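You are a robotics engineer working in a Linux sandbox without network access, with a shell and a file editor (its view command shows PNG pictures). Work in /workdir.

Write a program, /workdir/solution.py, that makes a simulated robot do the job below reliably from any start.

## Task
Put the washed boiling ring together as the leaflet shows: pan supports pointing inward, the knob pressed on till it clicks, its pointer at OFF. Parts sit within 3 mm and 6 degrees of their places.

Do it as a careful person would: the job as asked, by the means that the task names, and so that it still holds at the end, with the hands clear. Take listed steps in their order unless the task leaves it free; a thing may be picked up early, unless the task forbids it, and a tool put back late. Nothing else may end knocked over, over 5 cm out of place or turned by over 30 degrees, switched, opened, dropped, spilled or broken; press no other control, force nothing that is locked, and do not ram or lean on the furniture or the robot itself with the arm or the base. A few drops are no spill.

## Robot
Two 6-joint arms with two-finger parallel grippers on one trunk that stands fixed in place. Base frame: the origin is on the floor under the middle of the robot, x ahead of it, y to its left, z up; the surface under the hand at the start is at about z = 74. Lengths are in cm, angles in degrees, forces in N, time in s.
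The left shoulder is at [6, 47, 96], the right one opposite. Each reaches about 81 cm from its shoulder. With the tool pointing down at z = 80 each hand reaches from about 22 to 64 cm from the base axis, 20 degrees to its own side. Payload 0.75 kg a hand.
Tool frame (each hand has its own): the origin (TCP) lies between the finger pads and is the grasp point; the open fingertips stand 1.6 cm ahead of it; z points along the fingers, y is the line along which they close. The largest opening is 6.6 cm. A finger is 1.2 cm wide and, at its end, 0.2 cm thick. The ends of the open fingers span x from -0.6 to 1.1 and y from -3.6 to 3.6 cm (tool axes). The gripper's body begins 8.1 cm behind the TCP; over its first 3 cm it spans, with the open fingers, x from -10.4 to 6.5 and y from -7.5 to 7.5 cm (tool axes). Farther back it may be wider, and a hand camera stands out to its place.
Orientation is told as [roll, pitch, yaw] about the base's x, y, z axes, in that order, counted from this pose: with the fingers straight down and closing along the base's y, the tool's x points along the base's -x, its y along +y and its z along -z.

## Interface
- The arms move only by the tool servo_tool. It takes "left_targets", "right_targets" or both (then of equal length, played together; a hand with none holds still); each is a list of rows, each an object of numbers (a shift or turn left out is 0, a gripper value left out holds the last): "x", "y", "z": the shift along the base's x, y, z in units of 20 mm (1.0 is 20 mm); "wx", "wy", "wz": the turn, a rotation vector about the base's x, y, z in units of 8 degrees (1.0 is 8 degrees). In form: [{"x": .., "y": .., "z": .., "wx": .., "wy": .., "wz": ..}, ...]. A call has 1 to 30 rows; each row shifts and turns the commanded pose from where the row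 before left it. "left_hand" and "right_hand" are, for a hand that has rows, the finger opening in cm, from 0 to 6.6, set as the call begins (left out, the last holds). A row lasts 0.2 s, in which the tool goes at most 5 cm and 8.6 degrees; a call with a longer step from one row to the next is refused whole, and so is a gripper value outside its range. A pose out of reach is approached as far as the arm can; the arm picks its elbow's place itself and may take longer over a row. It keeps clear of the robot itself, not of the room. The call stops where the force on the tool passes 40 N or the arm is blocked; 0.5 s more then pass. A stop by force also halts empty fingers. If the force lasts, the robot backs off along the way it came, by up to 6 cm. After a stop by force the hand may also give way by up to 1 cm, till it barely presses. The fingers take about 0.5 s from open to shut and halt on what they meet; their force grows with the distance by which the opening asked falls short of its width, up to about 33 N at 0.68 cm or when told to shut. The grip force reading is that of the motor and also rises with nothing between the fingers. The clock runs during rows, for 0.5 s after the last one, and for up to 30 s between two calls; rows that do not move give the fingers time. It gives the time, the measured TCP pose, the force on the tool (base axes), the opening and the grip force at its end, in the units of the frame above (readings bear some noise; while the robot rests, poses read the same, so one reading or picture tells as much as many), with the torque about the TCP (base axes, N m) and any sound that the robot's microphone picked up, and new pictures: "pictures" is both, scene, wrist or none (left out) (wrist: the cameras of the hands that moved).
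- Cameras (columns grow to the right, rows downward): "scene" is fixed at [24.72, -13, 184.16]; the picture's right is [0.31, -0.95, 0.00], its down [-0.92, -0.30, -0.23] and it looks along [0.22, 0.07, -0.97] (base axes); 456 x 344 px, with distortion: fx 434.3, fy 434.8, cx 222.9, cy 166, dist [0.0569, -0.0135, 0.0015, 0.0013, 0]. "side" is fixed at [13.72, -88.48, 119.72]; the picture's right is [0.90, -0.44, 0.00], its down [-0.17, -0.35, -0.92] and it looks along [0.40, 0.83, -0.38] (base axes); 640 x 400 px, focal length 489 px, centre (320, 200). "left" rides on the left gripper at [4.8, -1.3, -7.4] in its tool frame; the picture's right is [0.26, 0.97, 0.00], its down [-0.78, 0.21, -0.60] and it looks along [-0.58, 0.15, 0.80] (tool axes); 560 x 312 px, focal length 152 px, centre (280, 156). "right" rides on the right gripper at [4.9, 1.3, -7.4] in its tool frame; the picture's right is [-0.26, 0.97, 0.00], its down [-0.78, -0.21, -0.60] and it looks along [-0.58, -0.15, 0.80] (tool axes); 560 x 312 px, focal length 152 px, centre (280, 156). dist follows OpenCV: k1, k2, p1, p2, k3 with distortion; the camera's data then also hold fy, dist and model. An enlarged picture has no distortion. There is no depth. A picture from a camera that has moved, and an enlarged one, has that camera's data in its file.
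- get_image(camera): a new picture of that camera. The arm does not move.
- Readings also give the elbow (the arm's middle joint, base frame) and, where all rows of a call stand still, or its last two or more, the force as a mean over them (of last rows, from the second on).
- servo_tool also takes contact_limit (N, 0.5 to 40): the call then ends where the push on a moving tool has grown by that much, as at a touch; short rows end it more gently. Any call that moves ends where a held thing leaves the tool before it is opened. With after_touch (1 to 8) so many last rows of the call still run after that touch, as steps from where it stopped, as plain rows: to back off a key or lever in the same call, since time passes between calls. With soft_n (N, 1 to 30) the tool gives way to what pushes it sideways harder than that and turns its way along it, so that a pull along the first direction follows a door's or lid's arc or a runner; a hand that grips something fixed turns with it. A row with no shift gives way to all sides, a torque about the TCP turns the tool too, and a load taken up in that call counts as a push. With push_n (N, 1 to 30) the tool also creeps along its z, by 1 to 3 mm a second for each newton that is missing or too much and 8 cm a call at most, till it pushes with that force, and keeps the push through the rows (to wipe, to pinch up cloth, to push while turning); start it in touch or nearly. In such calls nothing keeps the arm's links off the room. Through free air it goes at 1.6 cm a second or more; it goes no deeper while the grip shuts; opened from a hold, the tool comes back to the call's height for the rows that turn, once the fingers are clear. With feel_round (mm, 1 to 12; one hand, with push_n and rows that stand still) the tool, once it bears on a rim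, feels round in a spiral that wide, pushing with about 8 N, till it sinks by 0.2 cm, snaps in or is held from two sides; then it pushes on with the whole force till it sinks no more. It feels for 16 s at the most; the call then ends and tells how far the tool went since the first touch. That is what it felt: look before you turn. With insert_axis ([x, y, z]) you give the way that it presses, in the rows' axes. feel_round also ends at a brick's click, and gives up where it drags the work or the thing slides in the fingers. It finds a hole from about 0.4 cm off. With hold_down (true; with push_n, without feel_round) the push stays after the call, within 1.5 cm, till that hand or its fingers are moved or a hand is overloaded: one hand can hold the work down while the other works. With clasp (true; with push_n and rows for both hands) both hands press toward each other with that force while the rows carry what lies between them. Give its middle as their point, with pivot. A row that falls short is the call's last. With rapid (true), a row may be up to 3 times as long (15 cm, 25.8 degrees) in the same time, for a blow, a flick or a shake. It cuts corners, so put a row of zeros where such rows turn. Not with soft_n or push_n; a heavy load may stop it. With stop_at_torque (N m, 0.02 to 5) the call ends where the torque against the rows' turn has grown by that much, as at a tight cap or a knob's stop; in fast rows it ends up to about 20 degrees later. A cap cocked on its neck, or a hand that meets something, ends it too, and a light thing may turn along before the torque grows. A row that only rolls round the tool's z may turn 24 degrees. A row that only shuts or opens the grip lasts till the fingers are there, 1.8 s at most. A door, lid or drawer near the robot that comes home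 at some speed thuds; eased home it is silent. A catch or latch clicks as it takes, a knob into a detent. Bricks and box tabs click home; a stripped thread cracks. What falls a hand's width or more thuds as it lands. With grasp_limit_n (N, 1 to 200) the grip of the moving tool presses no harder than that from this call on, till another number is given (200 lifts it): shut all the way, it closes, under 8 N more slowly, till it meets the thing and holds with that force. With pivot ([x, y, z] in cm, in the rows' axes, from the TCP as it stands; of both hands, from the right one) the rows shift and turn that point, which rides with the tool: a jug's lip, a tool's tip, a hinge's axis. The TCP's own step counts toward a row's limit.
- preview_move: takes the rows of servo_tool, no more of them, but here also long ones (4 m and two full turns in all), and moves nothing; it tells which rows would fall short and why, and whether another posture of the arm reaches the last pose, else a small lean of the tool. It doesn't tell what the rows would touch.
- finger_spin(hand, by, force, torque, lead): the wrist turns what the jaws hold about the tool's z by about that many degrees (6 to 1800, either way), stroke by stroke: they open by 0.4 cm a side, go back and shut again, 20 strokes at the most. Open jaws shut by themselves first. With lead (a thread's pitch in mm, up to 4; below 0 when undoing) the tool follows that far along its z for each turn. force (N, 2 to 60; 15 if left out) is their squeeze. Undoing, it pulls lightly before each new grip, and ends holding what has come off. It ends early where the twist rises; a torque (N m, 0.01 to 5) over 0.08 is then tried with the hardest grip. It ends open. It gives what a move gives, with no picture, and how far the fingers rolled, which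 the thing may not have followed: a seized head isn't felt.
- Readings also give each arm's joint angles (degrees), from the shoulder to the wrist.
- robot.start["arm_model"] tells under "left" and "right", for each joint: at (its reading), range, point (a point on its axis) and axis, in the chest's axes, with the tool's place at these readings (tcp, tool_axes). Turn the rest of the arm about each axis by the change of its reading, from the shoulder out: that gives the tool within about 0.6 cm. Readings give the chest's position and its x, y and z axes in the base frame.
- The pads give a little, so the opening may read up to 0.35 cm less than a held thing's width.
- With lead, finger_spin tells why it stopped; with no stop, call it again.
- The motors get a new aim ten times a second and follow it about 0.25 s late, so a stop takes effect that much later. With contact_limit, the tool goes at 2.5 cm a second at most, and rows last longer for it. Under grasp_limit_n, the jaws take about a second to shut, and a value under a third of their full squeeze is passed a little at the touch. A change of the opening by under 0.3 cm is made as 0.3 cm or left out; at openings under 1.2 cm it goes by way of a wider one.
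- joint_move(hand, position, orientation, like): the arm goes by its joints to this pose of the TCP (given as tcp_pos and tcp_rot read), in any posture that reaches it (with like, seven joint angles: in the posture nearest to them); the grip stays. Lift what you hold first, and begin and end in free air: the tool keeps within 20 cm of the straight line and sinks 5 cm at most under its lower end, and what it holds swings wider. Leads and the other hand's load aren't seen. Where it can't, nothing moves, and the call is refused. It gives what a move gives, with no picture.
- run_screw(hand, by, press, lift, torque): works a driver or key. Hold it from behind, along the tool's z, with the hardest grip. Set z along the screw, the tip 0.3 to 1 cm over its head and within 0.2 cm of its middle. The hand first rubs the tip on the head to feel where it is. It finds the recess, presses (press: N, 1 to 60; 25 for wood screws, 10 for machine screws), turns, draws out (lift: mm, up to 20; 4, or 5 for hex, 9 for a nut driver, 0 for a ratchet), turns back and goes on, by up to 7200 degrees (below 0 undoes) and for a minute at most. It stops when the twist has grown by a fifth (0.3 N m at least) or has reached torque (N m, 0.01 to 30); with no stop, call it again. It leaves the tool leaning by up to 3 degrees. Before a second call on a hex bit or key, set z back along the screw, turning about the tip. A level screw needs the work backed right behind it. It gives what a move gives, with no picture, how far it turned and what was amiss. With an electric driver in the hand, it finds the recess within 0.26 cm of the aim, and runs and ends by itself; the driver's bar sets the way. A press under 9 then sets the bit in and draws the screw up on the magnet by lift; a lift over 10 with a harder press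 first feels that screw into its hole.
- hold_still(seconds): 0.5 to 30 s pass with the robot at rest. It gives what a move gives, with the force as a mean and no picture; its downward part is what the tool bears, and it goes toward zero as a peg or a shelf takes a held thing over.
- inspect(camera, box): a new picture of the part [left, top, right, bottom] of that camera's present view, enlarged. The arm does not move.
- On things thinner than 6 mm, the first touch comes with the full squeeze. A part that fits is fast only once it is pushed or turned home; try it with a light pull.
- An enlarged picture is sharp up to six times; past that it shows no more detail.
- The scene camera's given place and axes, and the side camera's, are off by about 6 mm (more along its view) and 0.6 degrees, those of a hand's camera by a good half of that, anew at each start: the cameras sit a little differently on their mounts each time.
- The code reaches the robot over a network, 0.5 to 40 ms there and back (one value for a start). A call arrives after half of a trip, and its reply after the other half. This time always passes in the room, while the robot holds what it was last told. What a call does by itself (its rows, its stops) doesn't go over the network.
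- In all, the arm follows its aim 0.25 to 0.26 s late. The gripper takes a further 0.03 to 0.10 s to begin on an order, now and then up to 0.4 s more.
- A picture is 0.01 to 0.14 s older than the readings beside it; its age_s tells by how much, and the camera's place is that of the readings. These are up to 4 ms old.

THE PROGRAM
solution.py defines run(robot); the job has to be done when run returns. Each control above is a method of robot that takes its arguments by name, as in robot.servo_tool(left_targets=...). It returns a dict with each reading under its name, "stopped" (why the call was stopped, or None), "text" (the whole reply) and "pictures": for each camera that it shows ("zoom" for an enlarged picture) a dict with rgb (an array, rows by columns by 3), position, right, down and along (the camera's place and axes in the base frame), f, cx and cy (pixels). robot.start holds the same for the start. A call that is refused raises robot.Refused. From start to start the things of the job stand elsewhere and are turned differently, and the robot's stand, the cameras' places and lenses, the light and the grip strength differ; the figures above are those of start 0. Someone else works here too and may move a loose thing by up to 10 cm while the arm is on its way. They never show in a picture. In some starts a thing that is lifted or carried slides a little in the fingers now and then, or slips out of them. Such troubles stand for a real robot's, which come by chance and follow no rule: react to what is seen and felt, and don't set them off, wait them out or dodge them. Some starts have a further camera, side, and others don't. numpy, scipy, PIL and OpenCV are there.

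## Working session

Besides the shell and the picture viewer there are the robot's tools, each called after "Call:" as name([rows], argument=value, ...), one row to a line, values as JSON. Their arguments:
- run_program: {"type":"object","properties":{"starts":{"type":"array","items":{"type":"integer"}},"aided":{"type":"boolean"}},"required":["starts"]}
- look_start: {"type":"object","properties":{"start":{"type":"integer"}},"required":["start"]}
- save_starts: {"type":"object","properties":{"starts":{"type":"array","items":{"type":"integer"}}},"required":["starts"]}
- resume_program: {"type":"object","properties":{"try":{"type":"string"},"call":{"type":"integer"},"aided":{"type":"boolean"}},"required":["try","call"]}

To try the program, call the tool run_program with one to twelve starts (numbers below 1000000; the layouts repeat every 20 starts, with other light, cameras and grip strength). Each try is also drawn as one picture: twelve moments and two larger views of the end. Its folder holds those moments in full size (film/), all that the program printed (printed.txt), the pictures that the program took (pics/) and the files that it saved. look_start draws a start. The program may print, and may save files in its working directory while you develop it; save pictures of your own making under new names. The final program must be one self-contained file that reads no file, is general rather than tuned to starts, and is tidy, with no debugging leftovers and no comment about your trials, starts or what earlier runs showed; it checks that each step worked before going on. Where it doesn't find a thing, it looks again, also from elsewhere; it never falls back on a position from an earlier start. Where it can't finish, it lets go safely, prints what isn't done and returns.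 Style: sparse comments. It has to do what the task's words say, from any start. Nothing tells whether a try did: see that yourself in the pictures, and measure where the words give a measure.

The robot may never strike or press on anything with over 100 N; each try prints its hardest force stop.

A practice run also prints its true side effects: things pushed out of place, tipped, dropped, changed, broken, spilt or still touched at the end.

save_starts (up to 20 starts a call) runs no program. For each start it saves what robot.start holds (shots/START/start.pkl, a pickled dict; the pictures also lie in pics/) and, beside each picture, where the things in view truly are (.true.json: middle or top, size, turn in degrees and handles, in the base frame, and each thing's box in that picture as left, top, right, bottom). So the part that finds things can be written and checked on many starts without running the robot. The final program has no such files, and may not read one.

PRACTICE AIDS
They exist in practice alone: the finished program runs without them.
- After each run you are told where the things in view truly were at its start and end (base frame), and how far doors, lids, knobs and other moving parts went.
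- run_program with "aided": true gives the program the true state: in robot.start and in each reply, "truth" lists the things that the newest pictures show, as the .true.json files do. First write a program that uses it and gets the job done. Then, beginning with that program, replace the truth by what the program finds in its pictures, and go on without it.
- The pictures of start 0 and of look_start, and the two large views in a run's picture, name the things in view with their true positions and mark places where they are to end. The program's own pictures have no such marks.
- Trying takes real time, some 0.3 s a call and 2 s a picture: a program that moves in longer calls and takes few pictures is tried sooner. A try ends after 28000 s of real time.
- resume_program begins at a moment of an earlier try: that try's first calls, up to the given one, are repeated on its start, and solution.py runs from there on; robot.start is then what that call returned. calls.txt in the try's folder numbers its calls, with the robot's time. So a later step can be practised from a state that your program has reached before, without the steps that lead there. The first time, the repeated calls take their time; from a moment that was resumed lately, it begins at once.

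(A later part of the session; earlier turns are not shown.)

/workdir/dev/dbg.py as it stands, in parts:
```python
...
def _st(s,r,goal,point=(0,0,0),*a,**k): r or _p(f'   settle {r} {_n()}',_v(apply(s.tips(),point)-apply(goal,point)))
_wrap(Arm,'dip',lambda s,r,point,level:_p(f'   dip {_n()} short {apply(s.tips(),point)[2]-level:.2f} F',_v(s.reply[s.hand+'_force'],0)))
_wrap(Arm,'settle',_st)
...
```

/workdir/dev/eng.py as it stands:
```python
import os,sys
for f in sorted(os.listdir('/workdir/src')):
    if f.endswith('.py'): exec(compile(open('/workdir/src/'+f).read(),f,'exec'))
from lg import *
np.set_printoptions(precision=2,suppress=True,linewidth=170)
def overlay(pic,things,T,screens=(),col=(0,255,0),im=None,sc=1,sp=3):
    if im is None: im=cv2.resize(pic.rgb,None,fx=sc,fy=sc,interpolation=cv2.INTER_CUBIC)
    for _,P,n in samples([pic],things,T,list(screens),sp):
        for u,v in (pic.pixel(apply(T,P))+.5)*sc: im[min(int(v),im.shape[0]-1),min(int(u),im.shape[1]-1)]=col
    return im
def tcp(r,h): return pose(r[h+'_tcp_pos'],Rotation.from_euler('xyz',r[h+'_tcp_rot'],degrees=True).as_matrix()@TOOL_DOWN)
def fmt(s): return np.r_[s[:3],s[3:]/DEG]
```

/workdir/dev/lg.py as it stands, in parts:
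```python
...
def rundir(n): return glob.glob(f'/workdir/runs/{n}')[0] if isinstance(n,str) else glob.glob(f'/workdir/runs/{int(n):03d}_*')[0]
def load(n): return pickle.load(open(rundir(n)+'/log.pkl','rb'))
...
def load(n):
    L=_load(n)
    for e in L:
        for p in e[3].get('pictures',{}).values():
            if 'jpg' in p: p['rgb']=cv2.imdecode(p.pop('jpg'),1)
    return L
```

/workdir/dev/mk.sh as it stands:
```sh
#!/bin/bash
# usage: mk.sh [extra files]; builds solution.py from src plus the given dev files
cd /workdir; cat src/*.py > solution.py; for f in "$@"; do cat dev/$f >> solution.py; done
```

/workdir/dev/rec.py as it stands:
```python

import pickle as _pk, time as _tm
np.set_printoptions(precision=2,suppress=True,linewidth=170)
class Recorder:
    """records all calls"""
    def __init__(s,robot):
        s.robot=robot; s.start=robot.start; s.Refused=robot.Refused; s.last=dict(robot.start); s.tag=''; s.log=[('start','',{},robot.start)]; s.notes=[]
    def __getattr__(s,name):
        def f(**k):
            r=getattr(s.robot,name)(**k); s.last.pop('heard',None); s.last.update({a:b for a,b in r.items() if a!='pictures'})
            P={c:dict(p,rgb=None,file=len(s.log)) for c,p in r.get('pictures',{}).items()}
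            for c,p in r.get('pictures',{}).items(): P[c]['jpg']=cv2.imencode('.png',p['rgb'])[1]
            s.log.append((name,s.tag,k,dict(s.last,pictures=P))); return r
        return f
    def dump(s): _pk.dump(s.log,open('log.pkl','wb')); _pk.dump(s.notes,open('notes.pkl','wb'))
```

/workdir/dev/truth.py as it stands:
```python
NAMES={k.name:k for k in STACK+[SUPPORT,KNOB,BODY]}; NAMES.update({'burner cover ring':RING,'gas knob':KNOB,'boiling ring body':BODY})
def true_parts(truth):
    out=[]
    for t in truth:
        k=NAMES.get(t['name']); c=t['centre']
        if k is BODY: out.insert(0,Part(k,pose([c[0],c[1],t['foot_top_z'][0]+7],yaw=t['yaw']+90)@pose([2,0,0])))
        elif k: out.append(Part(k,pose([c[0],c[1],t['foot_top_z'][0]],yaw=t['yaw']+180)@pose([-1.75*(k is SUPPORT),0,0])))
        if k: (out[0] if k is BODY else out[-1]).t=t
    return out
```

Call:
run_program(starts=[1,7,9,12,16,18], aided=true)

```text
start 1: the program ran to its end; ended at 145 s after 77 calls; force stops 0; side effects: ring dish is still touched; picture: runs/024_start1/film.png
truly, at the start (base frame, cm): boiling ring body middle [47.4, 10.6, 78.5], turned -89.0 degrees; pan support middle [33.5, -20.6, 78.1], turned -104.0 degrees; pan support middle [39.9, -20.7, 78.1], turned -80.0 degrees; pan support middle [47.6, -19.4, 78.1], turned -102.0 degrees; pan support middle [65.4, -12.6, 78.1], turned -70.0 degrees; drip dish middle [34.3, 38.8, 74.9], turned 122.0 degrees; burner head middle [54.2, 33.8, 76.5], turned -93.0 degrees; large flame crown middle [35.7, -9.8, 75.1], turned -90.0 degrees; burner cover ring middle [56.5, -10.0, 74.4], turned -90.0 degrees; small flame crown middle [58.1, 45.3, 75.7], turned 67.0 degrees; burner cap middle [68.9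, 32.9, 74.8], turned -126.0 degrees; gas knob middle [45.0, -8.8, 75.1], turned -71.0 degrees
truly, at the end (base frame, cm): boiling ring body middle [47.4, 10.6, 78.5], turned -89.0 degrees; pan support middle [33.5, -20.6, 78.1], turned -104.0 degrees; pan support middle [39.9, -20.7, 78.1], turned -80.0 degrees; pan support middle [47.6, -19.4, 78.1], turned -102.0 degrees; pan support middle [65.4, -12.6, 78.1], turned -70.0 degrees; drip dish middle [49.3, 10.7, 83.2], turned 22.0 degrees; burner head middle [54.2, 33.8, 76.5], turned -93.0 degrees; large flame crown middle [35.7, -9.8, 75.1], turned -90.0 degrees; burner cover ring middle [56.5, -10.0, 74.4], turned -90.0 degrees; small flame crown middle [58.1, 45.3, 75.7], turned 67.0 degrees; burner cap middle [68.9, 32.9, 74.8], turned -126.0 degrees; gas knob middle [45.0, -8.8, 75.1], turned -71.0 degrees; boiling ring leaflet middle [81.4, 3.6, 87.3], turned -93.0 degrees
Traceback (most recent call last):

start 7: the program ran to its end; ended at 141 s after 75 calls; force stops 0; side effects: ring dish is still touched; picture: runs/024_start7/film.png
truly, at the start (base frame, cm): boiling ring body middle [46.5, 11.5, 78.5], turned -90.0 degrees; pan support middle [28.1, -13.5, 78.1], turned -84.0 degrees; pan support middle [36.2, -22.4, 78.1], turned -51.0 degrees; pan support middle [48.2, -22.4, 78.1], turned -108.0 degrees; pan support middle [62.1, -21.0, 78.1], turned -92.0 degrees; drip dish middle [36.1, 48.4, 74.9], turned -138.0 degrees; burner head middle [59.0, 33.0, 76.5], turned -171.0 degrees; large flame crown middle [35.7, -9.8, 75.1], turned -90.0 degrees; burner cover ring middle [56.9, -9.4, 74.4], turned -94.0 degrees; small flame crown middle [54.1, 45.4, 75.7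], turned -106.0 degrees; burner cap middle [67.5, 47.5, 74.8], turned 110.0 degrees; gas knob middle [44.5, -5.9, 75.1], turned 177.0 degrees
truly, at the end (base frame, cm): boiling ring body middle [46.5, 11.5, 78.5], turned -90.0 degrees; pan support middle [28.1, -13.5, 78.1], turned -84.0 degrees; pan support middle [36.2, -22.4, 78.1], turned -51.0 degrees; pan support middle [48.2, -22.4, 78.1], turned -108.0 degrees; pan support middle [62.1, -21.0, 78.1], turned -92.0 degrees; drip dish middle [48.4, 11.5, 83.2], turned 122.0 degrees; burner head middle [59.0, 33.0, 76.5], turned -171.0 degrees; large flame crown middle [35.7, -9.8, 75.1], turned -90.0 degrees; burner cover ring middle [56.9, -9.4, 74.4], turned -94.0 degrees; small flame crown middle [54.1, 45.4, 75.7], turned -106.0 degrees; burner cap middle [67.5, 47.5, 74.8], turned 110.0 degrees; gas knob middle [44.5, -5.9, 75.1], turned 177.0 degrees; boiling ring leaflet middle [81.9, 17.6, 87.3], turned -90.0 degrees
Traceback (most recent call last):

start 9: the program ran to its end; ended at 151 s after 83 calls; force stops 0; side effects: ring dish is still touched; picture: runs/024_start9/film.png
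truly, at the start (base frame, cm): boiling ring body middle [48.9, 11.4, 78.5], turned -94.0 degrees; pan support middle [33.3, -21.7, 78.1], turned -84.0 degrees; pan support middle [43.7, -21.1, 78.1], turned -80.0 degrees; pan support middle [50.4, -21.4, 78.1], turned -104.0 degrees; pan support middle [65.2, -19.8, 78.1], turned -98.0 degrees; drip dish middle [34.4, 44.1, 74.9], turned 170.0 degrees; burner head middle [53.9, 33.2, 76.5], turned -4.0 degrees; large flame crown middle [35.7, -9.8, 75.1], turned -90.0 degrees; burner cover ring middle [56.5, -10.0, 74.4], turned -90.0 degrees; small flame crown middle [54.3, 45.0, 75.7], turned -150.0 degrees; burner cap middle [68.3, 48.1, 74.8], turned -33.0 degrees; gas knob middle [45.2, -10.9, 75.1], turned -75.0 degrees
truly, at the end (base frame, cm): boiling ring body middle [48.9, 11.4, 78.5], turned -94.0 degrees; pan support middle [33.3, -21.7, 78.1], turned -84.0 degrees; pan support middle [43.7, -21.1, 78.1], turned -80.0 degrees; pan support middle [50.4, -21.4, 78.1], turned -104.0 degrees; pan support middle [65.2, -19.8, 78.1], turned -98.0 degrees; drip dish middle [50.9, 11.4, 83.1], turned -158.0 degrees; burner head middle [53.9, 33.2, 76.5], turned -4.0 degrees; large flame crown middle [35.7, -9.8, 75.1], turned -90.0 degrees; burner cover ring middle [56.5, -10.0, 74.4], turned -90.0 degrees; small flame crown middle [54.3, 45.0, 75.7], turned -150.0 degrees; burner cap middle [68.3, 48.1, 74.8], turned -33.0 degrees; gas knob middle [45.2, -10.9, 75.1], turned -75.0 degrees; boiling ring leaflet middle [82.6, 2.5, 87.3], turned -92.0 degrees
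Traceback (most recent call last):

start 12: the program ran to its end; ended at 145 s after 79 calls; force stops 0; side effects: ring dish is still touched; picture: runs/024_start12/film.png
truly, at the start (base frame, cm): boiling ring body middle [46.5, 21.5, 78.5], turned -90.0 degrees; pan support middle [30.5, -12.0, 78.1], turned -91.0 degrees; pan support middle [34.7, -12.5, 78.1], turned -92.0 degrees; pan support middle [45.8, -12.1, 78.1], turned -100.0 degrees; pan support middle [70.2, -6.9, 78.1], turned -84.0 degrees; drip dish middle [38.4, 54.9, 74.9], turned -89.0 degrees; burner head middle [55.3, 43.3, 76.5], turned -102.0 degrees; large flame crown middle [32.4, 1.0, 75.1], turned -93.0 degrees; burner cover ring middle [60.9, -2.6, 74.4], turned -87.0 degrees; small flame crown middle [40.5, 40.6, 75.7], turned 45.0 degrees; burner cap middle [67.9, 52.9, 74.8], turned -110.0 degrees; gas knob middle [48.5, 2.0, 75.1], turned -116.0 degrees
truly, at the end (base frame, cm): boiling ring body middle [46.5, 21.5, 78.5], turned -90.0 degrees; pan support middle [30.5, -12.0, 78.1], turned -91.0 degrees; pan support middle [34.7, -12.5, 78.1], turned -92.0 degrees; pan support middle [45.8, -12.1, 78.1], turned -100.0 degrees; pan support middle [70.2, -6.9, 78.1], turned -84.0 degrees; drip dish middle [48.4, 21.6, 83.0], turned -97.0 degrees; burner head middle [55.3, 43.3, 76.5], turned -102.0 degrees; large flame crown middle [32.4, 1.0, 75.1], turned -93.0 degrees; burner cover ring middle [60.9, -2.6, 74.4], turned -87.0 degrees; small flame crown middle [40.5, 40.6, 75.7], turned 45.0 degrees; burner cap middle [67.9, 52.9, 74.8], turned -110.0 degrees; gas knob middle [48.5, 2.0, 75.1], turned -116.0 degrees; boiling ring leaflet middle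 [84.8, 24.7, 87.3], turned -98.0 degrees
Traceback (most recent call last):

start 16: the program ran to its end; ended at 144 s after 79 calls; force stops 0; side effects: ring dish is still touched; picture: runs/024_start16/film.png
truly, at the start (base frame, cm): boiling ring body middle [51.3, 12.2, 78.5], turned -87.0 degrees; pan support middle [37.4, -22.3, 78.1], turned -95.0 degrees; pan support middle [45.7, -21.8, 78.1], turned -84.0 degrees; pan support middle [52.3, -20.8, 78.1], turned -103.0 degrees; pan support middle [70.5, -20.3, 78.1], turned -81.0 degrees; drip dish middle [40.6, 39.9, 74.9], turned -15.0 degrees; burner head middle [58.2, 34.7, 76.5], turned -98.0 degrees; large flame crown middle [36.9, -10.4, 75.1], turned -92.0 degrees; burner cover ring middle [61.5, -10.0, 74.4], turned -90.0 degrees; small flame crown middle [56.4, 45.9, 75.7], turned -179.0 degrees; burner cap middle [75.2, 45.3, 74.8], turned -88.0 degrees; gas knob middle [48.8, -6.7, 75.1], turned -50.0 degrees
truly, at the end (base frame, cm): boiling ring body middle [51.3, 12.2, 78.5], turned -87.0 degrees; pan support middle [37.4, -22.3, 78.1], turned -95.0 degrees; pan support middle [45.7, -21.8, 78.1], turned -84.0 degrees; pan support middle [52.3, -20.8, 78.1], turned -103.0 degrees; pan support middle [70.5, -20.3, 78.1], turned -81.0 degrees; drip dish middle [53.3, 12.3, 83.1], turned -121.0 degrees; burner head middle [58.2, 34.7, 76.5], turned -98.0 degrees; large flame crown middle [36.9, -10.4, 75.1], turned -92.0 degrees; burner cover ring middle [61.5, -10.0, 74.4], turned -90.0 degrees; small flame crown middle [56.4, 45.9, 75.7], turned -179.0 degrees; burner cap middle [75.2, 45.3, 74.8], turned -88.0 degrees; gas knob middle [48.8, -6.7, 75.1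], turned -50.0 degrees; boiling ring leaflet middle [88.1, 11.6, 87.3], turned -78.0 degrees
Traceback (most recent call last):

start 18: the program ran to its end; ended at 144 s after 79 calls; force stops 0; side effects: ring dish is still touched; picture: runs/024_start18/film.png
truly, at the start (base frame, cm): boiling ring body middle [45.5, 15.5, 78.5], turned -90.0 degrees; pan support middle [27.6, -12.9, 78.1], turned -84.0 degrees; pan support middle [37.2, -16.0, 78.1], turned -96.0 degrees; pan support middle [49.6, -16.5, 78.1], turned -98.0 degrees; pan support middle [65.0, -4.7, 78.1], turned -90.0 degrees; drip dish middle [39.3, 40.4, 74.9], turned -90.0 degrees; burner head middle [55.6, 38.5, 76.5], turned -80.0 degrees; large flame crown middle [35.7, -4.8, 75.1], turned -90.0 degrees; burner cover ring middle [56.5, -5.0, 74.4], turned -90.0 degrees; small flame crown middle [67.1, 39.6, 75.7], turned 108.0 degrees; burner cap middle [60.8, 54.0, 74.8], turned -66.0 degrees; gas knob middle [45.8, -3.5, 75.1], turned -143.0 degrees
truly, at the end (base frame, cm): boiling ring body middle [45.5, 15.5, 78.5], turned -90.0 degrees; pan support middle [27.6, -12.9, 78.1], turned -84.0 degrees; pan support middle [37.2, -16.0, 78.1], turned -96.0 degrees; pan support middle [49.6, -16.5, 78.1], turned -98.0 degrees; pan support middle [65.0, -4.7, 78.1], turned -90.0 degrees; drip dish middle [47.4, 15.6, 82.6], turned -82.0 degrees; burner head middle [55.6, 38.5, 76.5], turned -80.0 degrees; large flame crown middle [35.7, -4.8, 75.1], turned -90.0 degrees; burner cover ring middle [56.5, -5.0, 74.4], turned -90.0 degrees; small flame crown middle [67.1, 39.6, 75.7], turned 108.0 degrees; burner cap middle [60.8, 54.0, 74.8], turned -66.0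 degrees; gas knob middle [45.8, -3.5, 75.1], turned -143.0 degrees; boiling ring leaflet middle [80.4, 4.4, 87.3], turned -89.0 degrees
Traceback (most recent call last):
```

```bash
cd /workdir; tail -12 runs/024_start1/dbg.txt
```

```text
           ~^^^^^^^^^^
  File "solution.py", line 1522, in g
    try: r=f(s,*a,**k)
           ~^^^^^^^^^^
  File "solution.py", line 1365, in put_on
    arm.dip(arm.held[:3, 3], goal[2, 3] - kind.seat + level, .6 if kind.ledge else .9)
    ~~~~~~~^^^^^^^^^^^^^^^^^^^^^^^^^^^^^^^^^^^^^^^^^^^^^^^^^^^^^^^^^^^^^^^^^^^^^^^^^^^
  File "solution.py", line 1526, in g
    if after: after(s,r,*a,**k)
              ~~~~~^^^^^^^^^^^^
TypeError: <lambda>() takes 4 positional arguments but 5 were given
```

```bash
cd /workdir/dev; sed -i 's/lambda s,r,point,level:/lambda s,r,point,level,*a:/' dbg.py; ./mk.sh rec.py truth.py dbg.py; rm -rf ../runs/024_*
```

```text
(no output)
```

Call:
run_program(starts=[1,7,12,16], aided=true)

```text
start 1: the program ran to its end; ended at 985 s after 675 calls; force stops 0; side effects: none; picture: runs/025_start1/film.png
truly, at the start (base frame, cm): boiling ring body middle [47.4, 10.6, 78.5], turned -89.0 degrees; pan support middle [33.5, -20.6, 78.1], turned -104.0 degrees; pan support middle [39.9, -20.7, 78.1], turned -80.0 degrees; pan support middle [47.6, -19.4, 78.1], turned -102.0 degrees; pan support middle [65.4, -12.6, 78.1], turned -70.0 degrees; drip dish middle [34.3, 38.8, 74.9], turned 122.0 degrees; burner head middle [54.2, 33.8, 76.5], turned -93.0 degrees; large flame crown middle [35.7, -9.8, 75.1], turned -90.0 degrees; burner cover ring middle [56.5, -10.0, 74.4], turned -90.0 degrees; small flame crown middle [58.1, 45.3, 75.7], turned 67.0 degrees; burner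 cap middle [68.9, 32.9, 74.8], turned -126.0 degrees; gas knob middle [45.0, -8.8, 75.1], turned -71.0 degrees
truly, at the end (base frame, cm): boiling ring body middle [47.4, 10.6, 78.5], turned -89.0 degrees; pan support middle [56.2, 17.8, 85.1], turned 46.0 degrees; pan support middle [42.3, 17.5, 85.1], turned 136.0 degrees; pan support middle [42.5, 3.4, 85.1], turned -134.0 degrees; pan support middle [56.5, 3.7, 85.1], turned -43.0 degrees; drip dish middle [49.5, 10.6, 81.9], turned 23.0 degrees; burner head middle [49.5, 10.6, 83.9], turned -113.0 degrees; large flame crown middle [49.5, 10.5, 84.9], turned -137.0 degrees; burner cover ring middle [49.6, 10.4, 85.8], turned -131.0 degrees; small flame crown middle [49.5, 10.6, 85.5], turned 27.0 degrees; burner cap middle [49.6, 10.5, 87.4], turned -146.0 degrees; gas knob middle [33.7, 10.3, 82.1], turned -90.0 degrees
Looking again: the right arm stopped: stopped in row 6 (right hand): the held thing left the tool; the command
The boiling ring is put together.
 cpu 167

start 7: the program ran to its end; ended at 975 s after 666 calls; force stops 0; side effects: none; picture: runs/025_start7/film.png
truly, at the start (base frame, cm): boiling ring body middle [46.5, 11.5, 78.5], turned -90.0 degrees; pan support middle [28.1, -13.5, 78.1], turned -84.0 degrees; pan support middle [36.2, -22.4, 78.1], turned -51.0 degrees; pan support middle [48.2, -22.4, 78.1], turned -108.0 degrees; pan support middle [62.1, -21.0, 78.1], turned -92.0 degrees; drip dish middle [36.1, 48.4, 74.9], turned -138.0 degrees; burner head middle [59.0, 33.0, 76.5], turned -171.0 degrees; large flame crown middle [35.7, -9.8, 75.1], turned -90.0 degrees; burner cover ring middle [56.9, -9.4, 74.4], turned -94.0 degrees; small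 flame crown middle [54.1, 45.4, 75.7], turned -106.0 degrees; burner cap middle [67.5, 47.5, 74.8], turned 110.0 degrees; gas knob middle [44.5, -5.9, 75.1], turned 177.0 degrees
truly, at the end (base frame, cm): boiling ring body middle [46.5, 11.5, 78.5], turned -90.0 degrees; pan support middle [55.5, 18.6, 85.1], turned 45.0 degrees; pan support middle [41.4, 18.5, 85.1], turned 135.0 degrees; pan support middle [41.5, 4.4, 85.1], turned -135.0 degrees; pan support middle [55.6, 4.4, 85.1], turned -45.0 degrees; drip dish middle [48.6, 11.5, 81.9], turned 122.0 degrees; burner head middle [48.5, 11.6, 83.9], turned 168.0 degrees; large flame crown middle [48.5, 11.6, 84.9], turned -11.0 degrees; burner cover ring middle [48.6, 11.5, 85.8], turned -16.0 degrees; small flame crown middle [48.6, 11.5, 85.5], turned -147.0 degrees; burner cap middle [48.6, 11.4, 87.4], turned 70.0 degrees; gas knob middle [32.8, 11.5, 82.1], turned -92.0 degrees
The boiling ring is put together.
 cpu 128

start 12: the program ran to its end; ended at 896 s after 622 calls; force stops 10, the hardest at 40 N; side effects: none; picture: runs/025_start12/film.png
truly, at the start (base frame, cm): boiling ring body middle [46.5, 21.5, 78.5], turned -90.0 degrees; pan support middle [30.5, -12.0, 78.1], turned -91.0 degrees; pan support middle [34.7, -12.5, 78.1], turned -92.0 degrees; pan support middle [45.8, -12.1, 78.1], turned -100.0 degrees; pan support middle [70.2, -6.9, 78.1], turned -84.0 degrees; drip dish middle [38.4, 54.9, 74.9], turned -89.0 degrees; burner head middle [55.3, 43.3, 76.5], turned -102.0 degrees; large flame crown middle [32.4, 1.0, 75.1], turned -93.0 degrees; burner cover ring middle [60.9, -2.6, 74.4], turned -87.0 degrees; small flame crown middle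 [40.5, 40.6, 75.7], turned 45.0 degrees; burner cap middle [67.9, 52.9, 74.8], turned -110.0 degrees; gas knob middle [48.5, 2.0, 75.1], turned -116.0 degrees
truly, at the end (base frame, cm): boiling ring body middle [46.5, 21.5, 78.5], turned -90.0 degrees; pan support middle [55.5, 14.5, 85.1], turned -43.0 degrees; pan support middle [55.5, 28.5, 85.1], turned 44.0 degrees; pan support middle [41.5, 14.4, 85.1], turned -135.0 degrees; pan support middle [72.0, -7.0, 78.1], turned -131.0 degrees; drip dish middle [48.6, 21.5, 81.9], turned -100.0 degrees; burner head middle [48.5, 21.5, 83.9], turned -132.0 degrees; large flame crown middle [48.5, 21.6, 84.9], turned -83.0 degrees; burner cover ring middle [48.5, 21.6, 85.8], turned 19.0 degrees; small flame crown middle [48.5, 21.6, 85.5], turned 94.0 degrees; burner cap middle [48.5, 21.7, 87.4], turned -150.0 degrees; gas knob middle [48.5, 2.0, 75.1], turned -116.0 degrees
Looking again: the right arm stopped: stopped in row 6 (right hand): the force on the tool passed its limit at
Looking again: the right arm stopped: stopped in row 5 (right hand): the force on the tool passed its limit at
Looking again: the right arm stopped: stopped in row 8 (right hand): the force on the tool passed its limit at
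Looking again: the right arm stopped: stopped in row 7 (right hand): the force on the tool passed its limit at
Looking again: the right arm stopped: stopped in row 8 (right hand): the force on the tool passed its limit at
Looking again: the right arm stopped: stopped in row 9 (right hand): the force on the tool passed its limit at
Looking again: the right arm stopped: stopped in row 8 (right hand): the force on the tool passed its limit at
Looking again: the right arm stopped: stopped in row 8 (right hand): the force on the tool passed its limit at
Looking again: the right arm stopped: stopped in row 6 (right hand): the force on the tool passed its limit at
Looking again: the right arm stopped: stopped in row 5 (right hand): the force on the tool passed its limit at
Not put on: pan support, knob
 cpu 109

start 16: the program ran to its end; ended at 974 s after 647 calls; force stops 0; side effects: ring support0 on the floor; picture: runs/025_start16/film.png
truly, at the start (base frame, cm): boiling ring body middle [51.3, 12.2, 78.5], turned -87.0 degrees; pan support middle [37.4, -22.3, 78.1], turned -95.0 degrees; pan support middle [45.7, -21.8, 78.1], turned -84.0 degrees; pan support middle [52.3, -20.8, 78.1], turned -103.0 degrees; pan support middle [70.5, -20.3, 78.1], turned -81.0 degrees; drip dish middle [40.6, 39.9, 74.9], turned -15.0 degrees; burner head middle [58.2, 34.7, 76.5], turned -98.0 degrees; large flame crown middle [36.9, -10.4, 75.1], turned -92.0 degrees; burner cover ring middle [61.5, -10.0, 74.4], turned -90.0 degrees; small flame crown middle [56.4, 45.9, 75.7], turned -179.0 degrees; burner cap middle [75.2, 45.3, 74.8], turned -88.0 degrees; gas knob middle [48.8, -6.7, 75.1], turned -50.0 degrees
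truly, at the end (base frame, cm): boiling ring body middle [51.3, 12.2, 78.5], turned -87.0 degrees; pan support middle [45.7, -35.5, 0.7], turned -86.0 degrees; pan support middle [45.7, -21.8, 78.1], turned -84.0 degrees; pan support middle [52.3, -20.8, 78.1], turned -103.0 degrees; pan support middle [70.5, -20.3, 78.1], turned -81.0 degrees; drip dish middle [53.3, 12.2, 81.9], turned -121.0 degrees; burner head middle [53.3, 12.3, 83.9], turned -125.0 degrees; large flame crown middle [53.4, 12.3, 84.9], turned -47.0 degrees; burner cover ring middle [53.3, 12.2, 85.8], turned -22.0 degrees; small flame crown middle [53.4, 12.2, 85.5], turned 144.0 degrees; burner cap middle [53.4, 12.3, 87.4], turned -145.0 degrees; gas knob middle [48.8, -6.7, 75.1], turned -50.0 degrees
Looking again: the right arm stopped: stopped in row 7 (right hand): the arm was blocked; the commanded pose i
Looking again: the pan support is not where it was.
Looking again: the fingers did not get to the pan support.
Looking again: the fingers did not get to the pan support.
Looking again: the pan support is not where it was.
Looking again: the pan support is not where it was.
Looking again: the pan support is not where it was.
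Looking again: the pan support is not where it was.
Not put on: pan support, pan support, pan support, pan support, knob
 cpu 243
```

```bash
cd /workdir; grep -v '   body' runs/025_start16/dbg.txt | awk '/TAKE pan/{on=1} on' | cut -c1-230 | head -60
```

```text
TAKE pan support right lean -28 w 0.8 cost 0.6 at [37.20 -24.32 74.03] tilt 0.1 yaw 86.1 #360 t=492
   part #364 m=0.94 n=273 q=0.76/0.76 d[0.3 0.2 0.0 0.3 -0.5 -0.6] [-17.82 -35.52 -6.98] tilt 0.4 yaw 82.4  TRUE c[-17.69 -33.73 -2.90] err[0.11 -0.08 0.08] tilt 0 yaw 82
   part #368 m=0.91 n=287 q=0.74/0.74 d[-0.0 -0.0 0.0 -0.1 0.1 -0.1] [-17.79 -35.55 -6.96] tilt 0.3 yaw 82.3  TRUE c[-17.69 -33.73 -2.90] err[0.13 -0.12 0.10] tilt 0 yaw 82
   load #376 m=0.89 n=236 q=0.65/0.66 d[0.0 0.0 -0.0 0.7 0.8 -0.0] gap 0.76 [-17.68 -35.72 -4.08] tilt 0.7 yaw 82.2  TRUE c[-17.60 -33.93 0.10] err[0.17 -0.01 -0.05] tilt 0 yaw 82
 SEAT [-8.32 -8.32 0.00] tilt 0.0 yaw 45.0 #376
   load #382 m=0.84 n=230 q=0.59/0.60 d[-0.0 -0.0 -0.0 -0.3 0.2 0.1] gap 0.76 [-8.64 -8.20 4.49] tilt 1.3 yaw 45.1  TRUE c[-7.47 -6.92 8.80] err[0.14 0.01 -0.20] tilt 0 yaw 45
   load #386 m=0.85 n=223 q=0.60/0.61 d[0.0 -0.0 -0.0 -0.1 0.1 0.0] gap 0.76 [-8.19 -8.50 2.02] tilt 0.8 yaw 44.6  TRUE c[-7.09 -7.34 6.40] err[0.19 0.11 -0.26] tilt 1 yaw 44
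   load #391 m=0.86 n=215 q=0.61/0.60 d[-0.0 0.0 -0.0 0.0 0.1 0.0] gap 0.76 [-8.18 -8.19 1.49] tilt 0.1 yaw 45.0  TRUE c[-7.08 -7.04 5.90] err[0.13 0.10 -0.26] tilt 2 yaw 44
   dip #397 short 0.53 F [-6 -8 6]
   load #400 m=0.80 n=206 q=0.44/0.55 WIDE d[-0.2 -0.1 0.0 -0.6 3.1 0.5] gap 0.76 [-8.42 -8.49 0.61] tilt 3.6 yaw 45.4  TRUE c[-7.29 -7.23 4.80] err[0.23 0.21 -0.15] tilt 4 yaw 44
   SAID #401 ['the right tool went since the first touch: [0.04, 0.0, -0.52]'] F [-8 -10 6]
   load #405 m=0.72 n=233 q=0.24/0.47 WIDE d[-1.2 0.0 0.4 0.3 12.0 0.4] gap 0.76 [-9.42 -9.52 0.55] tilt 16.6 yaw 45.4  TRUE c[-7.71 -7.71 4.20] err[0.28 0.25 -0.17] tilt 17 yaw 44
   load #409 m=0.82 n=207 q=0.61/0.65 d[-0.0 0.0 0.0 0.0 0.1 -0.1] gap 0.76 [-8.96 -8.86 0.73] tilt 3.1 yaw 45.2  TRUE c[-7.91 -7.70 4.90] err[0.32 0.25 -0.12] tilt 4 yaw 44
   load #413 m=0.81 n=219 q=0.59/0.64 d[-0.0 0.0 -0.0 0.0 -0.0 -0.1] gap 0.76 [-8.28 -8.20 1.24] tilt 0.2 yaw 44.9  TRUE c[-7.39 -7.23 5.50] err[0.33 0.25 -0.10] tilt 0 yaw 44
   dip #419 short 0.62 F [-3 -4 5]
   load #422 m=0.74 n=236 q=0.53/0.58 d[-0.2 0.0 0.0 0.0 1.0 -0.1] gap 0.76 [-8.23 -8.32 0.73] tilt 1.1 yaw 44.9  TRUE c[-7.29 -7.33 4.90] err[0.34 0.31 -0.06] tilt 2 yaw 44
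   SAID #423 ['the right tool went since the first touch: [0.01, -0.01, -0.63]'] F [3 1 8]
   load #427 m=0.76 n=225 q=0.22/0.54 WIDE d[-1.8 0.0 0.5 0.4 16.6 -0.6] gap 0.76 [-9.65 -9.64 0.63] tilt 17.5 yaw 43.7  TRUE c[-7.82 -7.81 4.20] err[0.27 0.18 -0.14] tilt 16 yaw 43
   load #431 m=0.89 n=217 q=0.62/0.64 d[0.0 -0.1 0.0 -0.4 0.7 -0.1] gap 0.76 [-9.88 -9.71 0.85] tilt 9.1 yaw 44.4  TRUE c[-8.54 -8.27 4.80] err[0.36 0.23 -0.13] tilt 7 yaw 43
Looking again: the right arm stopped: stopped in row 7 (right hand): the arm was blocked; the commanded pose is now the measured one.
 LAY [37.03 -24.08 74.04] tilt 0.3 yaw 85.4 #435
   load #442 m=0.85 n=241 q=0.62/0.64 d[-0.1 0.0 0.0 0.1 0.2 0.0] gap 0.76 [-24.37 -28.50 5.11] tilt 24.7 yaw 80.9  TRUE c[-24.45 -28.96 9.50] err[0.53 0.33 0.08] tilt 24 yaw 80
   settle False #445 [-5.82 -6.28 0.81]
   dip #448 short 0.98 F [9 4 29]
   SAID #453 ['heard: thud'] F [-2 1 -5]
  view #466 found 5 of 5
SURVEY #466 t=647 knob [48.3 -6.9 75.1]; support [70.2 -20.5 78.2]; support [45.2 -22.0 78.2]; support [51.9 -21.1 78.1]; support [28.0 -26.7 78.1]
TAKE pan support right lean -28 w 0.8 cost 0.8 at [51.50 -22.81 74.00] tilt 0.2 yaw 77.1 #466 t=647
   see_part FAILED #471 m=0.79 n=18 q=0.54/0.63 WIDE d[0.7 0.1 0.0 0.1 0.1 -4.0]
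Looking again: the pan support is not where it was.
  view #482 found 5 of 5
SURVEY #482 t=680 knob [48.3 -6.9 75.1]; support [70.2 -20.5 78.2]; support [45.2 -22.0 78.2]; support [79.6 11.5 78.1]; support [51.1 -24.5 78.2]
TAKE pan support right lean -28 w 0.8 cost 1.0 at [45.39 -23.78 74.01] tilt 0.4 yaw 96.1 #482 t=680
   part #487 m=0.89 n=194 q=0.66/0.67 d[0.4 -0.4 -0.2 -0.5 -0.9 -0.1] [-8.80 -35.21 -7.14] tilt 0.6 yaw 93.1  TRUE c[-9.37 -33.66 -2.90] err[0.48 0.16 -0.07] tilt 0 yaw 93
   part #491 m=0.81 n=61 q=0.65/0.66 d[-0.1 -0.2 0.2 -0.5 -0.2 -0.0] [-8.64 -35.30 -7.02] tilt 0.9 yaw 93.1  TRUE c[-9.37 -33.66 -2.90] err[0.61 0.05 0.05] tilt 0 yaw 93
   settle False #495 [-8.75 14.44 11.17]
   settle False #501 [-20.88 4.30 -1.72]
Looking again: the fingers did not get to the pan support.
  view #514 found 5 of 5
SURVEY #514 t=745 knob [48.3 -6.9 75.1]; support [70.1 -20.5 78.2]; support [45.2 -22.0 78.2]; support [79.5 11.5 78.1]; support [51.0 -24.5 78.2]
TAKE pan support right lean -21 w 0.8 cost 1.4 at [51.42 -22.81 74.02] tilt 0.1 yaw -104.0 #514 t=745
   part #519 m=0.68 n=222 q=0.31/0.51 WIDE d[2.2 -5.0 -0.4 0.4 -0.4 18.6] [-8.49 -35.57 -7.25] tilt 0.4 yaw -88.2  TRUE c[-9.37 -33.66 -2.90] err[0.92 -3.63 -0.19] tilt 0 yaw 93
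TAKE pan support right lean -28 w 0.8 cost 3.2 at [45.32 -23.79 74.00] tilt 0.4 yaw 96.1 #519 t=767
   part #524 m=0.95 n=114 q=0.74/0.74 d[-0.3 -0.1 0.1 -0.4 0.2 -2.9] [-9.21 -35.88 -6.91] tilt 0.4 yaw 90.4  TRUE c[-9.37 -33.66 -2.90] err[0.15 -0.44 0.13] tilt 0 yaw 93
   part #529 m=0.95 n=54 q=0.69/0.81 WIDE d[1.2 -1.1 -0.3 -0.9 -1.4 4.4] [-8.11 -34.70 -7.21] tilt 1.4 yaw 94.8  TRUE c[-9.37 -33.66 -2.90] err[1.05 0.62 -0.13] tilt 0 yaw 93
   settle False #535 [-28.05 -21.54 -4.18]
   settle False #545 [-25.22 -24.24 -6.60]
Looking again: the fingers did not get to the pan support.
  view #559 found 5 of 5
SURVEY #559 t=826 knob [48.3 -6.9 75.1]; support [70.1 -20.5 78.1]; support [45.2 -22.0 78.1]; support [31.5 -53.6 78.1]; support [79.6 11.5 78.1]
TAKE pan support right lean -28 w 0.8 cost 0.7 at [32.68 -52.33 73.94] tilt 0.5 yaw -134.6 #559 t=826
   see_part FAILED #566 m=0.00 n=0 q=0.00/0.00 d[0.0 0.0 0.0 0.0 0.0 0.0]
Looking again: the pan support is not where it was.
  view #579 found 5 of 5
SURVEY #579 t=851 knob [48.3 -6.9 75.1]; support [70.1 -20.5 78.1]; support [45.2 -22.0 78.1]; support [32.0 -48.1 78.1]; support [79.6 11.5 78.1]
TAKE pan support right lean -28 w 0.8 cost 0.8 at [32.98 -46.65 73.96] tilt 0.3 yaw -124.8 #579 t=851
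   see_part FAILED #586 m=0.00 n=0 q=0.00/0.00 d[0.0 0.0 0.0 0.0 0.0 0.0]
Looking again: the pan support is not where it was.
  view #599 found 5 of 5
SURVEY #599 t=882 knob [48.3 -6.9 75.1]; support [70.1 -20.5 78.1]; support [45.2 -22.0 78.1]; support [79.6 11.5 78.1]; support [51.1 -24.5 78.1]
```

```bash
cd /workdir; grep -v '   body' runs/025_start12/dbg.txt | awk '/TAKE pan/{n++} n>=4' | cut -c1-260 | head -24
```

```text
TAKE pan support right lean -49 w 0.8 cost 11.8 RELAY SKEW [-10 0 -45]at [69.98 -8.50 73.87] tilt 0.6 yaw 95.8 #572 t=817
   part #577 m=0.89 n=312 q=0.62/0.62 d[-0.1 -0.1 -0.1 -0.0 0.2 -0.7] [22.12 -29.75 -7.08] tilt 0.4 yaw 95.7  TRUE c[21.70 -28.40 -2.90] err[0.24 0.36 -0.02] tilt 0 yaw 96
   part #581 m=0.83 n=332 q=0.57/0.57 d[-0.0 0.0 0.1 0.2 -0.0 -0.0] [22.08 -29.77 -7.02] tilt 0.4 yaw 95.7  TRUE c[21.70 -28.40 -2.90] err[0.21 0.34 0.04] tilt 0 yaw 96
   settle False #587 [0.05 0.24 0.29]
   load #592 m=0.94 n=234 q=0.66/0.67 d[0.2 0.0 0.1 0.4 3.6 0.1] gap 0.75 [21.20 -30.07 -6.80] tilt 7.8 yaw 50.1  TRUE c[21.90 -28.60 -2.70] err[0.12 0.35 -0.06] tilt 8 yaw 50
 LAY [34.26 -1.20 73.88] tilt 0.0 yaw -20.3 #592
Looking again: the right arm stopped: stopped in row 6 (right hand): the force on the tool passed its limit at 40 N (the readings are from after the stop); the commanded pose is now the measured one.
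 LAY [70.13 -8.62 73.87] tilt 9.6 yaw 50.3 #593
Looking again: the right arm stopped: stopped in row 5 (right hand): the force on the tool passed its limit at 40 N (the readings are from after the stop); the commanded pose is now the measured one.
 LAY [70.13 -8.62 73.87] tilt 9.6 yaw 50.3 #594
Looking again: the right arm stopped: stopped in row 8 (right hand): the force on the tool passed its limit at 40 N (the readings are from after the stop); the commanded pose is now the measured one.
 LAY [70.13 -8.62 73.87] tilt 9.6 yaw 50.3 #595
Looking again: the right arm stopped: stopped in row 7 (right hand): the force on the tool passed its limit at 40 N (the readings are from after the stop); the commanded pose is now the measured one.
 LAY [70.13 -8.62 73.87] tilt 9.6 yaw 50.3 #596
Looking again: the right arm stopped: stopped in row 8 (right hand): the force on the tool passed its limit at 40 N (the readings are from after the stop); the commanded pose is now the measured one.
 LAY [70.13 -8.62 73.87] tilt 9.6 yaw 50.3 #597
Looking again: the right arm stopped: stopped in row 9 (right hand): the force on the tool passed its limit at 40 N (the readings are from after the stop); the commanded pose is now the measured one.
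 LAY [70.13 -8.62 73.87] tilt 9.6 yaw 50.3 #598
Looking again: the right arm stopped: stopped in row 8 (right hand): the force on the tool passed its limit at 40 N (the readings are from after the stop); the commanded pose is now the measured one.
 LAY [70.13 -8.62 73.87] tilt 9.6 yaw 50.3 #599
Looking again: the right arm stopped: stopped in row 8 (right hand): the force on the tool passed its limit at 40 N (the readings are from after the stop); the commanded pose is now the measured one.
 LAY [70.13 -8.62 73.87] tilt 9.6 yaw 50.3 #600
Looking again: the right arm stopped: stopped in row 6 (right hand): the force on the tool passed its limit at 40 N (the readings are from after the stop); the commanded pose is now the measured one.
 LAY [70.13 -8.62 73.87] tilt 9.6 yaw 50.3 #601
```

View /workdir/runs/025_start16/film.png

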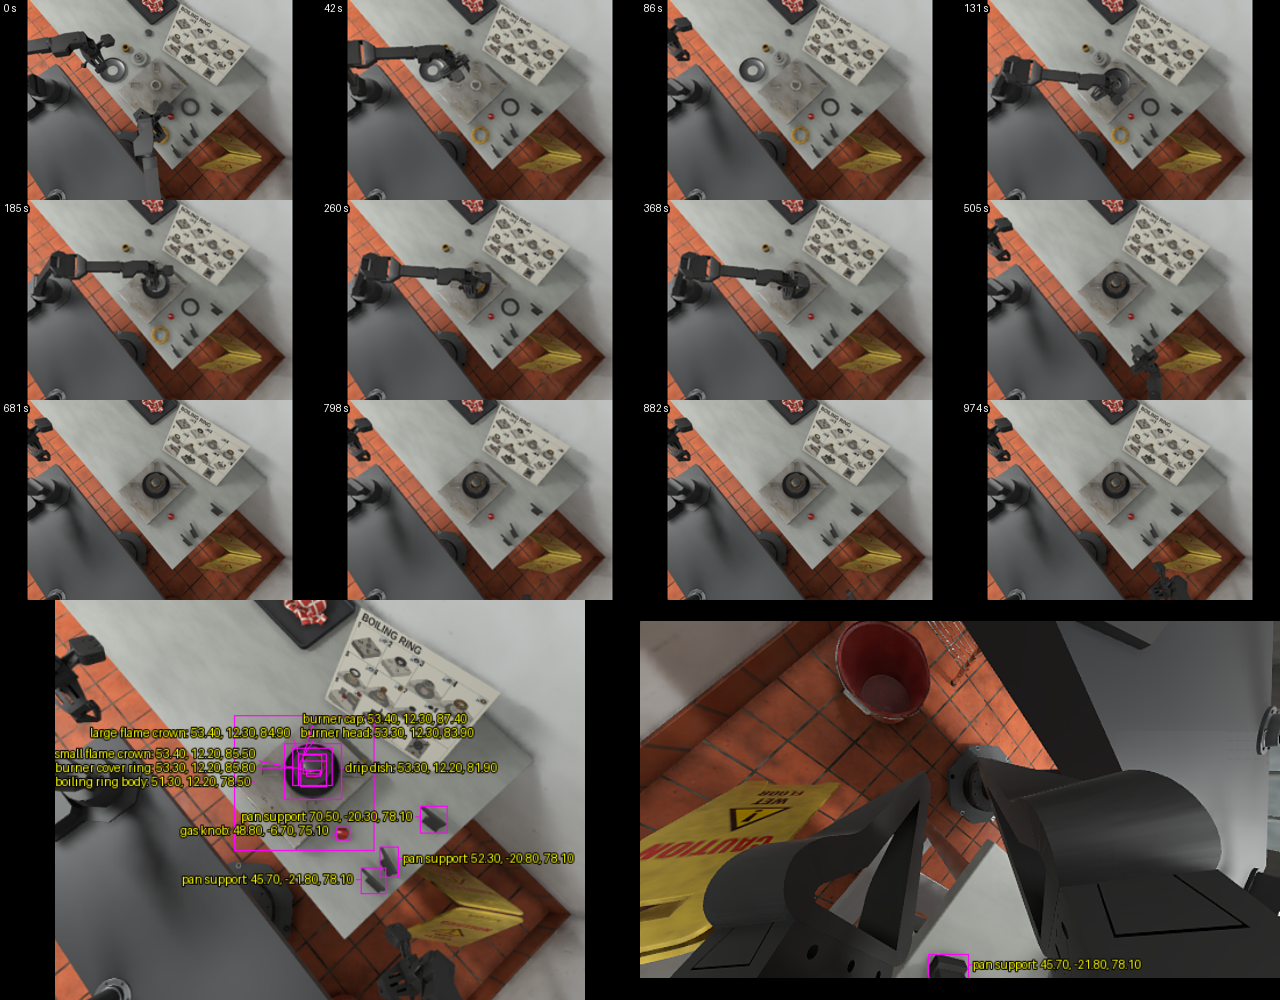

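```bash
cd /workdir/dev; cat > calls.py <<'E'
import sys,pickle
from eng import *
n,h,a,b=sys.argv[1],sys.argv[2],int(sys.argv[3]),int(sys.argv[4])
L=pickle.load(open(rundir(n)+'/log.pkl','rb'))
for i in range(a,min(b+1,len(L))):
    name,_,k,r=L[i]
    if name!='servo_tool': continue
    rows=k.get(h+'_targets',[]); s=np.sum([[w.get(x,0) for x in('x','y','z','wx','wy','wz')] for w in rows],0)*[2,2,2,8,8,8] if rows else ''
    q=r[h+'_joint angles']
    print(i,len(rows),np.round(s,1),'->',r[h+'_tcp_pos'],'q',np.round(np.delete(q,2)).astype(int),'F',np.round(r[h+'_force']).astype(int),{a:b for a,b in k.items() if 'targets' not in a} or '',(r['stopped'] or '')[:60], [l for l in r['text'].split('\n') if 'reach' in l or 'short' in l] or '')
E
python calls.py 025_start16 right 392 448; echo; python calls.py 025_start12 right 578 596
```

```text
392 3 [-0.  -0.   0.  -0.1  0.1 -0. ] -> [46.09, 3.4, 90.23] q [52 44 57 -1 50  8] F [ 5  7 -6]   
393 3 [-0.  -0.   0.  -0.1  0.1 -0. ] -> [46.09, 3.4, 90.27] q [52 44 57 -1 50  8] F [ 8 11 -5]   
394 3 [-0.1 -0.2 -0.5 -0.4  0.4 -0. ] -> [46.02, 3.28, 89.96] q [52 44 57 -1 50  9] F [12 15 -5]   
395 5 [-0.1 -0.1 -3.  -2.1  1.7  0. ] -> [45.89, 3.17, 89.35] q [52 44 58  0 50  8] F [-7 -9  1]   
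396 2 [-0.  -0.  -0.5 -0.3  0.3 -0. ] -> [45.92, 3.2, 89.33] q [52 45 58  0 50  8] F [-6 -8  4]   
397 2 [-0.  -0.  -0.5 -0.3  0.3  0. ] -> [46.03, 3.28, 89.23] q [52 45 57  0 49  8] F [-6 -8  6]   
401 5 [0. 0. 0. 0. 0. 0.] -> [46.11, 3.3, 88.67] q [52 45 58 -1 48  9] F [ -8 -10   6] {'push_n': 8, 'feel_round': 3, 'insert_axis': [0, 0, -1]}  
402 1 [-0.  -0.   1.2  0.  -0.   0. ] -> [45.94, 3.17, 88.71] q [52 46 57 -1 50  9] F [ -7 -10  -2]   
406 6 [ -0.3  -0.8   2.4  11.3 -10.9  -2.3] -> [45.55, 2.26, 89.09] q [52 37 77 -8 25 16] F [ 9 11 -6]   
410 3 [ 0.7  0.   0.7  2.4 -1.9 -0.6] -> [45.99, 2.53, 89.62] q [ 52  36  79 -11  21  20] F [10 12 -6]   
414 3 [ 0.  -0.1 -0.  -0.3 -0.2  0.2] -> [45.98, 2.52, 89.69] q [ 52  36  79 -11  21  20] F [ 9 12 -6]   
415 3 [ 0.  -0.  -0.  -0.1  0.  -0. ] -> [45.93, 2.41, 89.64] q [ 52  36  79 -10  22  19] F [ 6  8 -6]   
416 3 [ 0.1  0.1  0.1  0.4 -0.3  0.1] -> [46.02, 2.47, 89.76] q [ 52  36  79 -11  21  19] F [ 8  9 -6]   
417 5 [-0.1 -0.1 -2.9 -2.   1.6  0. ] -> [46.03, 2.42, 89.16] q [ 52  37  79 -11  21  19] F [-3 -3  1]   
418 2 [-0.  -0.  -0.5 -0.3  0.2 -0. ] -> [46.04, 2.42, 89.16] q [ 52  37  79 -11  21  19] F [-5 -6  4]   
419 2 [-0.  -0.  -0.5 -0.3  0.2 -0. ] -> [46.15, 2.52, 89.07] q [ 52  37  78 -11  21  19] F [-3 -4  5]   
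423 5 [0. 0. 0. 0. 0. 0.] -> [46.23, 2.47, 88.43] q [ 52  37  80 -12  18  20] F [3 1 8] {'push_n': 8, 'feel_round': 3, 'insert_axis': [0, 0, -1]}  
424 1 [ 0.   0.   1.2  0.  -0.   0. ] -> [46.04, 2.4, 88.45] q [ 52  37  79 -13  20  22] F [4 4 1]   
428 6 [-1.  -1.   1.1  9.  -9.4 -0.3] -> [45.38, 1.25, 88.82] q [ 53  34  91 -67   7  76] F [ 6  6 -5]   ["right hand out of reach, approached as far as the arm can: row 5 (row 5: the arm can't take that pose from this posture; short by 0.4 cm and 3.0 degrees)"]
432 9 [-3.9  2.1 -3.6  3.3  6.  12.2] -> [45.75, 1.14, 89.0] q [ 48  34  92 -75  -8  80] F [10 -2 13]   
433 8 [  2.3  -3.6  -2.7 -11.   -6.7 -18.7] -> [45.74, 1.11, 88.84] q [ 50  34  92 -62  -3  68] F [10  0 12]   ["right hand out of reach, approached as far as the arm can: row 3 (row 3: the arm can't take that pose from this posture; short by 0.5 cm and 2.0 degrees)"]
434 17 [ -8.9  -5.1  -9.6 -25.2  25.9   2.6] -> [45.73, 1.1, 88.83] q [ 50  34  92 -60  -3  66] F [12  4 11]   ["right hand out of reach, approached as far as the arm can: row 2 (row 2: the arm can't take that pose from this posture; short by 0.6 cm and 2.0 degrees)"]
435 20 [-15.    8.7   2.3  25.6  29.6  26.8] -> [46.06, 0.38, 89.02] q [ 46  33  93 -74 -11  81] F [3 0 3]  stopped in row 7 (right hand): the arm was blocked; the comm 
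436 12 [  8.3   3.5  16.2  20.6 -33.1  -6.7] -> [53.89, 4.58, 104.37] q [ 47  38  76  -3 -26   3] F [-7 -9 -1]   
437 30 [ -3.  -21.5  13.1  25.2 -40.5   2.6] -> [51.95, -16.59, 117.11] q [ 18  22  95 -51 -77  16] F [10  3 -5]   
438 6 [ -1.5  -8.    1.2  -7.7  -9.9 -15.6] -> [50.44, -24.61, 118.72] q [  8   9 108 -54 -75   2] F [10  2 -5]   
439 29 [-17.4   3.5 -27.6  -8.2  62.4  23.9] -> [32.32, -21.62, 92.74] q [ 14  20 144 -69 -82  22] F [2 0 0]   
443 11 [  2.4  -2.5  -7.5 -14.7  11.3   7.5] -> [34.26, -24.08, 85.24] q [  8  28 134 -89 -72  37] F [-5  0  1]   
444 6 [  0.8  -3.1  -2.4 -13.1   0.1   5.4] -> [34.63, -27.24, 82.19] q [   5   28  129 -105  -64   46] F [-2  0 -8]   
445 5 [ -1.4  -2.4  -1.4 -10.2   0.3   1.9] -> [34.23, -29.17, 82.02] q [   5   23  130 -114  -58   52] F [5 2 7]   
446 5 [-0.9 -0.2 -0.9 -0.4  2.1  0. ] -> [34.17, -29.19, 82.0] q [   5   23  130 -114  -58   52] F [ 6  3 21]   
447 2 [-0.4 -0.1 -0.4 -0.2  0.9  0. ] -> [34.14, -29.26, 81.99] q [   4   23  131 -113  -58   52] F [ 7  4 28]   
448 2 [-0.3 -0.1 -0.3 -0.1  0.7  0. ] -> [34.11, -29.26, 81.99] q [   4   23  131 -113  -58   52] F [ 9  4 29]   

578 3 [ 0.7  0.2 -1.3  0.7 -1.9 -0.7] -> [67.92, -10.76, 83.74] q [ 27  57  57  44  16 -60] F [-7 -3  4]   
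582 4 [ 0.7  1.2 -0.8  0.4  0.5  0.7] -> [68.64, -9.64, 82.87] q [ 28  61  51  39  18 -55] F [-11  -4   4]   
583 6 [ 1.1  1.1 -0.8  0.3 -0.   0.2] -> [69.77, -8.46, 82.07] q [ 28  66  41  33  22 -48] F [-12  -5   4]   
584 3 [ 0.1 -0.  -0.   0.1 -0.3 -0.2] -> [69.82, -8.28, 82.27] q [ 28  67  41  34  21 -50] F [-1  0  2]   
585 3 [-0.  -0.7 -0.9 -0.7  1.  -0.3] -> [69.78, -8.7, 81.57] q [ 28  67  41  34  21 -49] F [2 0 4]   
586 3 [ 0.1  0.6  0.8  0.6 -0.9  0.2] -> [69.78, -8.5, 81.62] q [ 28  67  41  33  21 -49] F [-6 -3  2]   
587 4 [ 0.1  0.2  1.3  0.5 -0.5  0.2] -> [69.84, -8.27, 82.18] q [ 28  67  40  34  21 -50] F [ 9  4 -3]   
588 4 [0. 0. 0. 0. 0. 0.] -> [69.71, -8.17, 82.11] q [ 28  67  40  34  22 -49] F [6 2 0] {'right_hand': 0.0}  
589 8 [-0.3 -0.2  2.4 -0.4  1.  -0. ] -> [69.12, -8.5, 82.23] q [ 28  65  42  29  24 -44] F [ 21   8 -10]   
593 15 [-1.4 -0.3 15.6 -0.1  0.8  1.3] -> [68.71, -8.74, 82.3] q [ 28  65  41  26  28 -40] F [5 3 0]  stopped in row 6 (right hand): the force on the tool passed  
594 10 [-0.7 -0.1 12.4  0.7 -0.9  0.8] -> [68.22, -9.05, 82.43] q [ 28  64  41  24  30 -38] F [4 3 0]  stopped in row 5 (right hand): the force on the tool passed  
595 10 [-0.7 -0.1 12.3  0.7 -0.9  0.7] -> [67.29, -9.51, 82.4] q [ 28  63  41  21  36 -34] F [10  4  1]  stopped in row 8 (right hand): the force on the tool passed  
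596 10 [-0.7 -0.1 12.5  0.7 -1.   0.8] -> [66.45, -10.0, 82.42] q [ 28  62  41  19  40 -31] F [9 4 0]  stopped in row 7 (right hand): the force on the tool passed  
```

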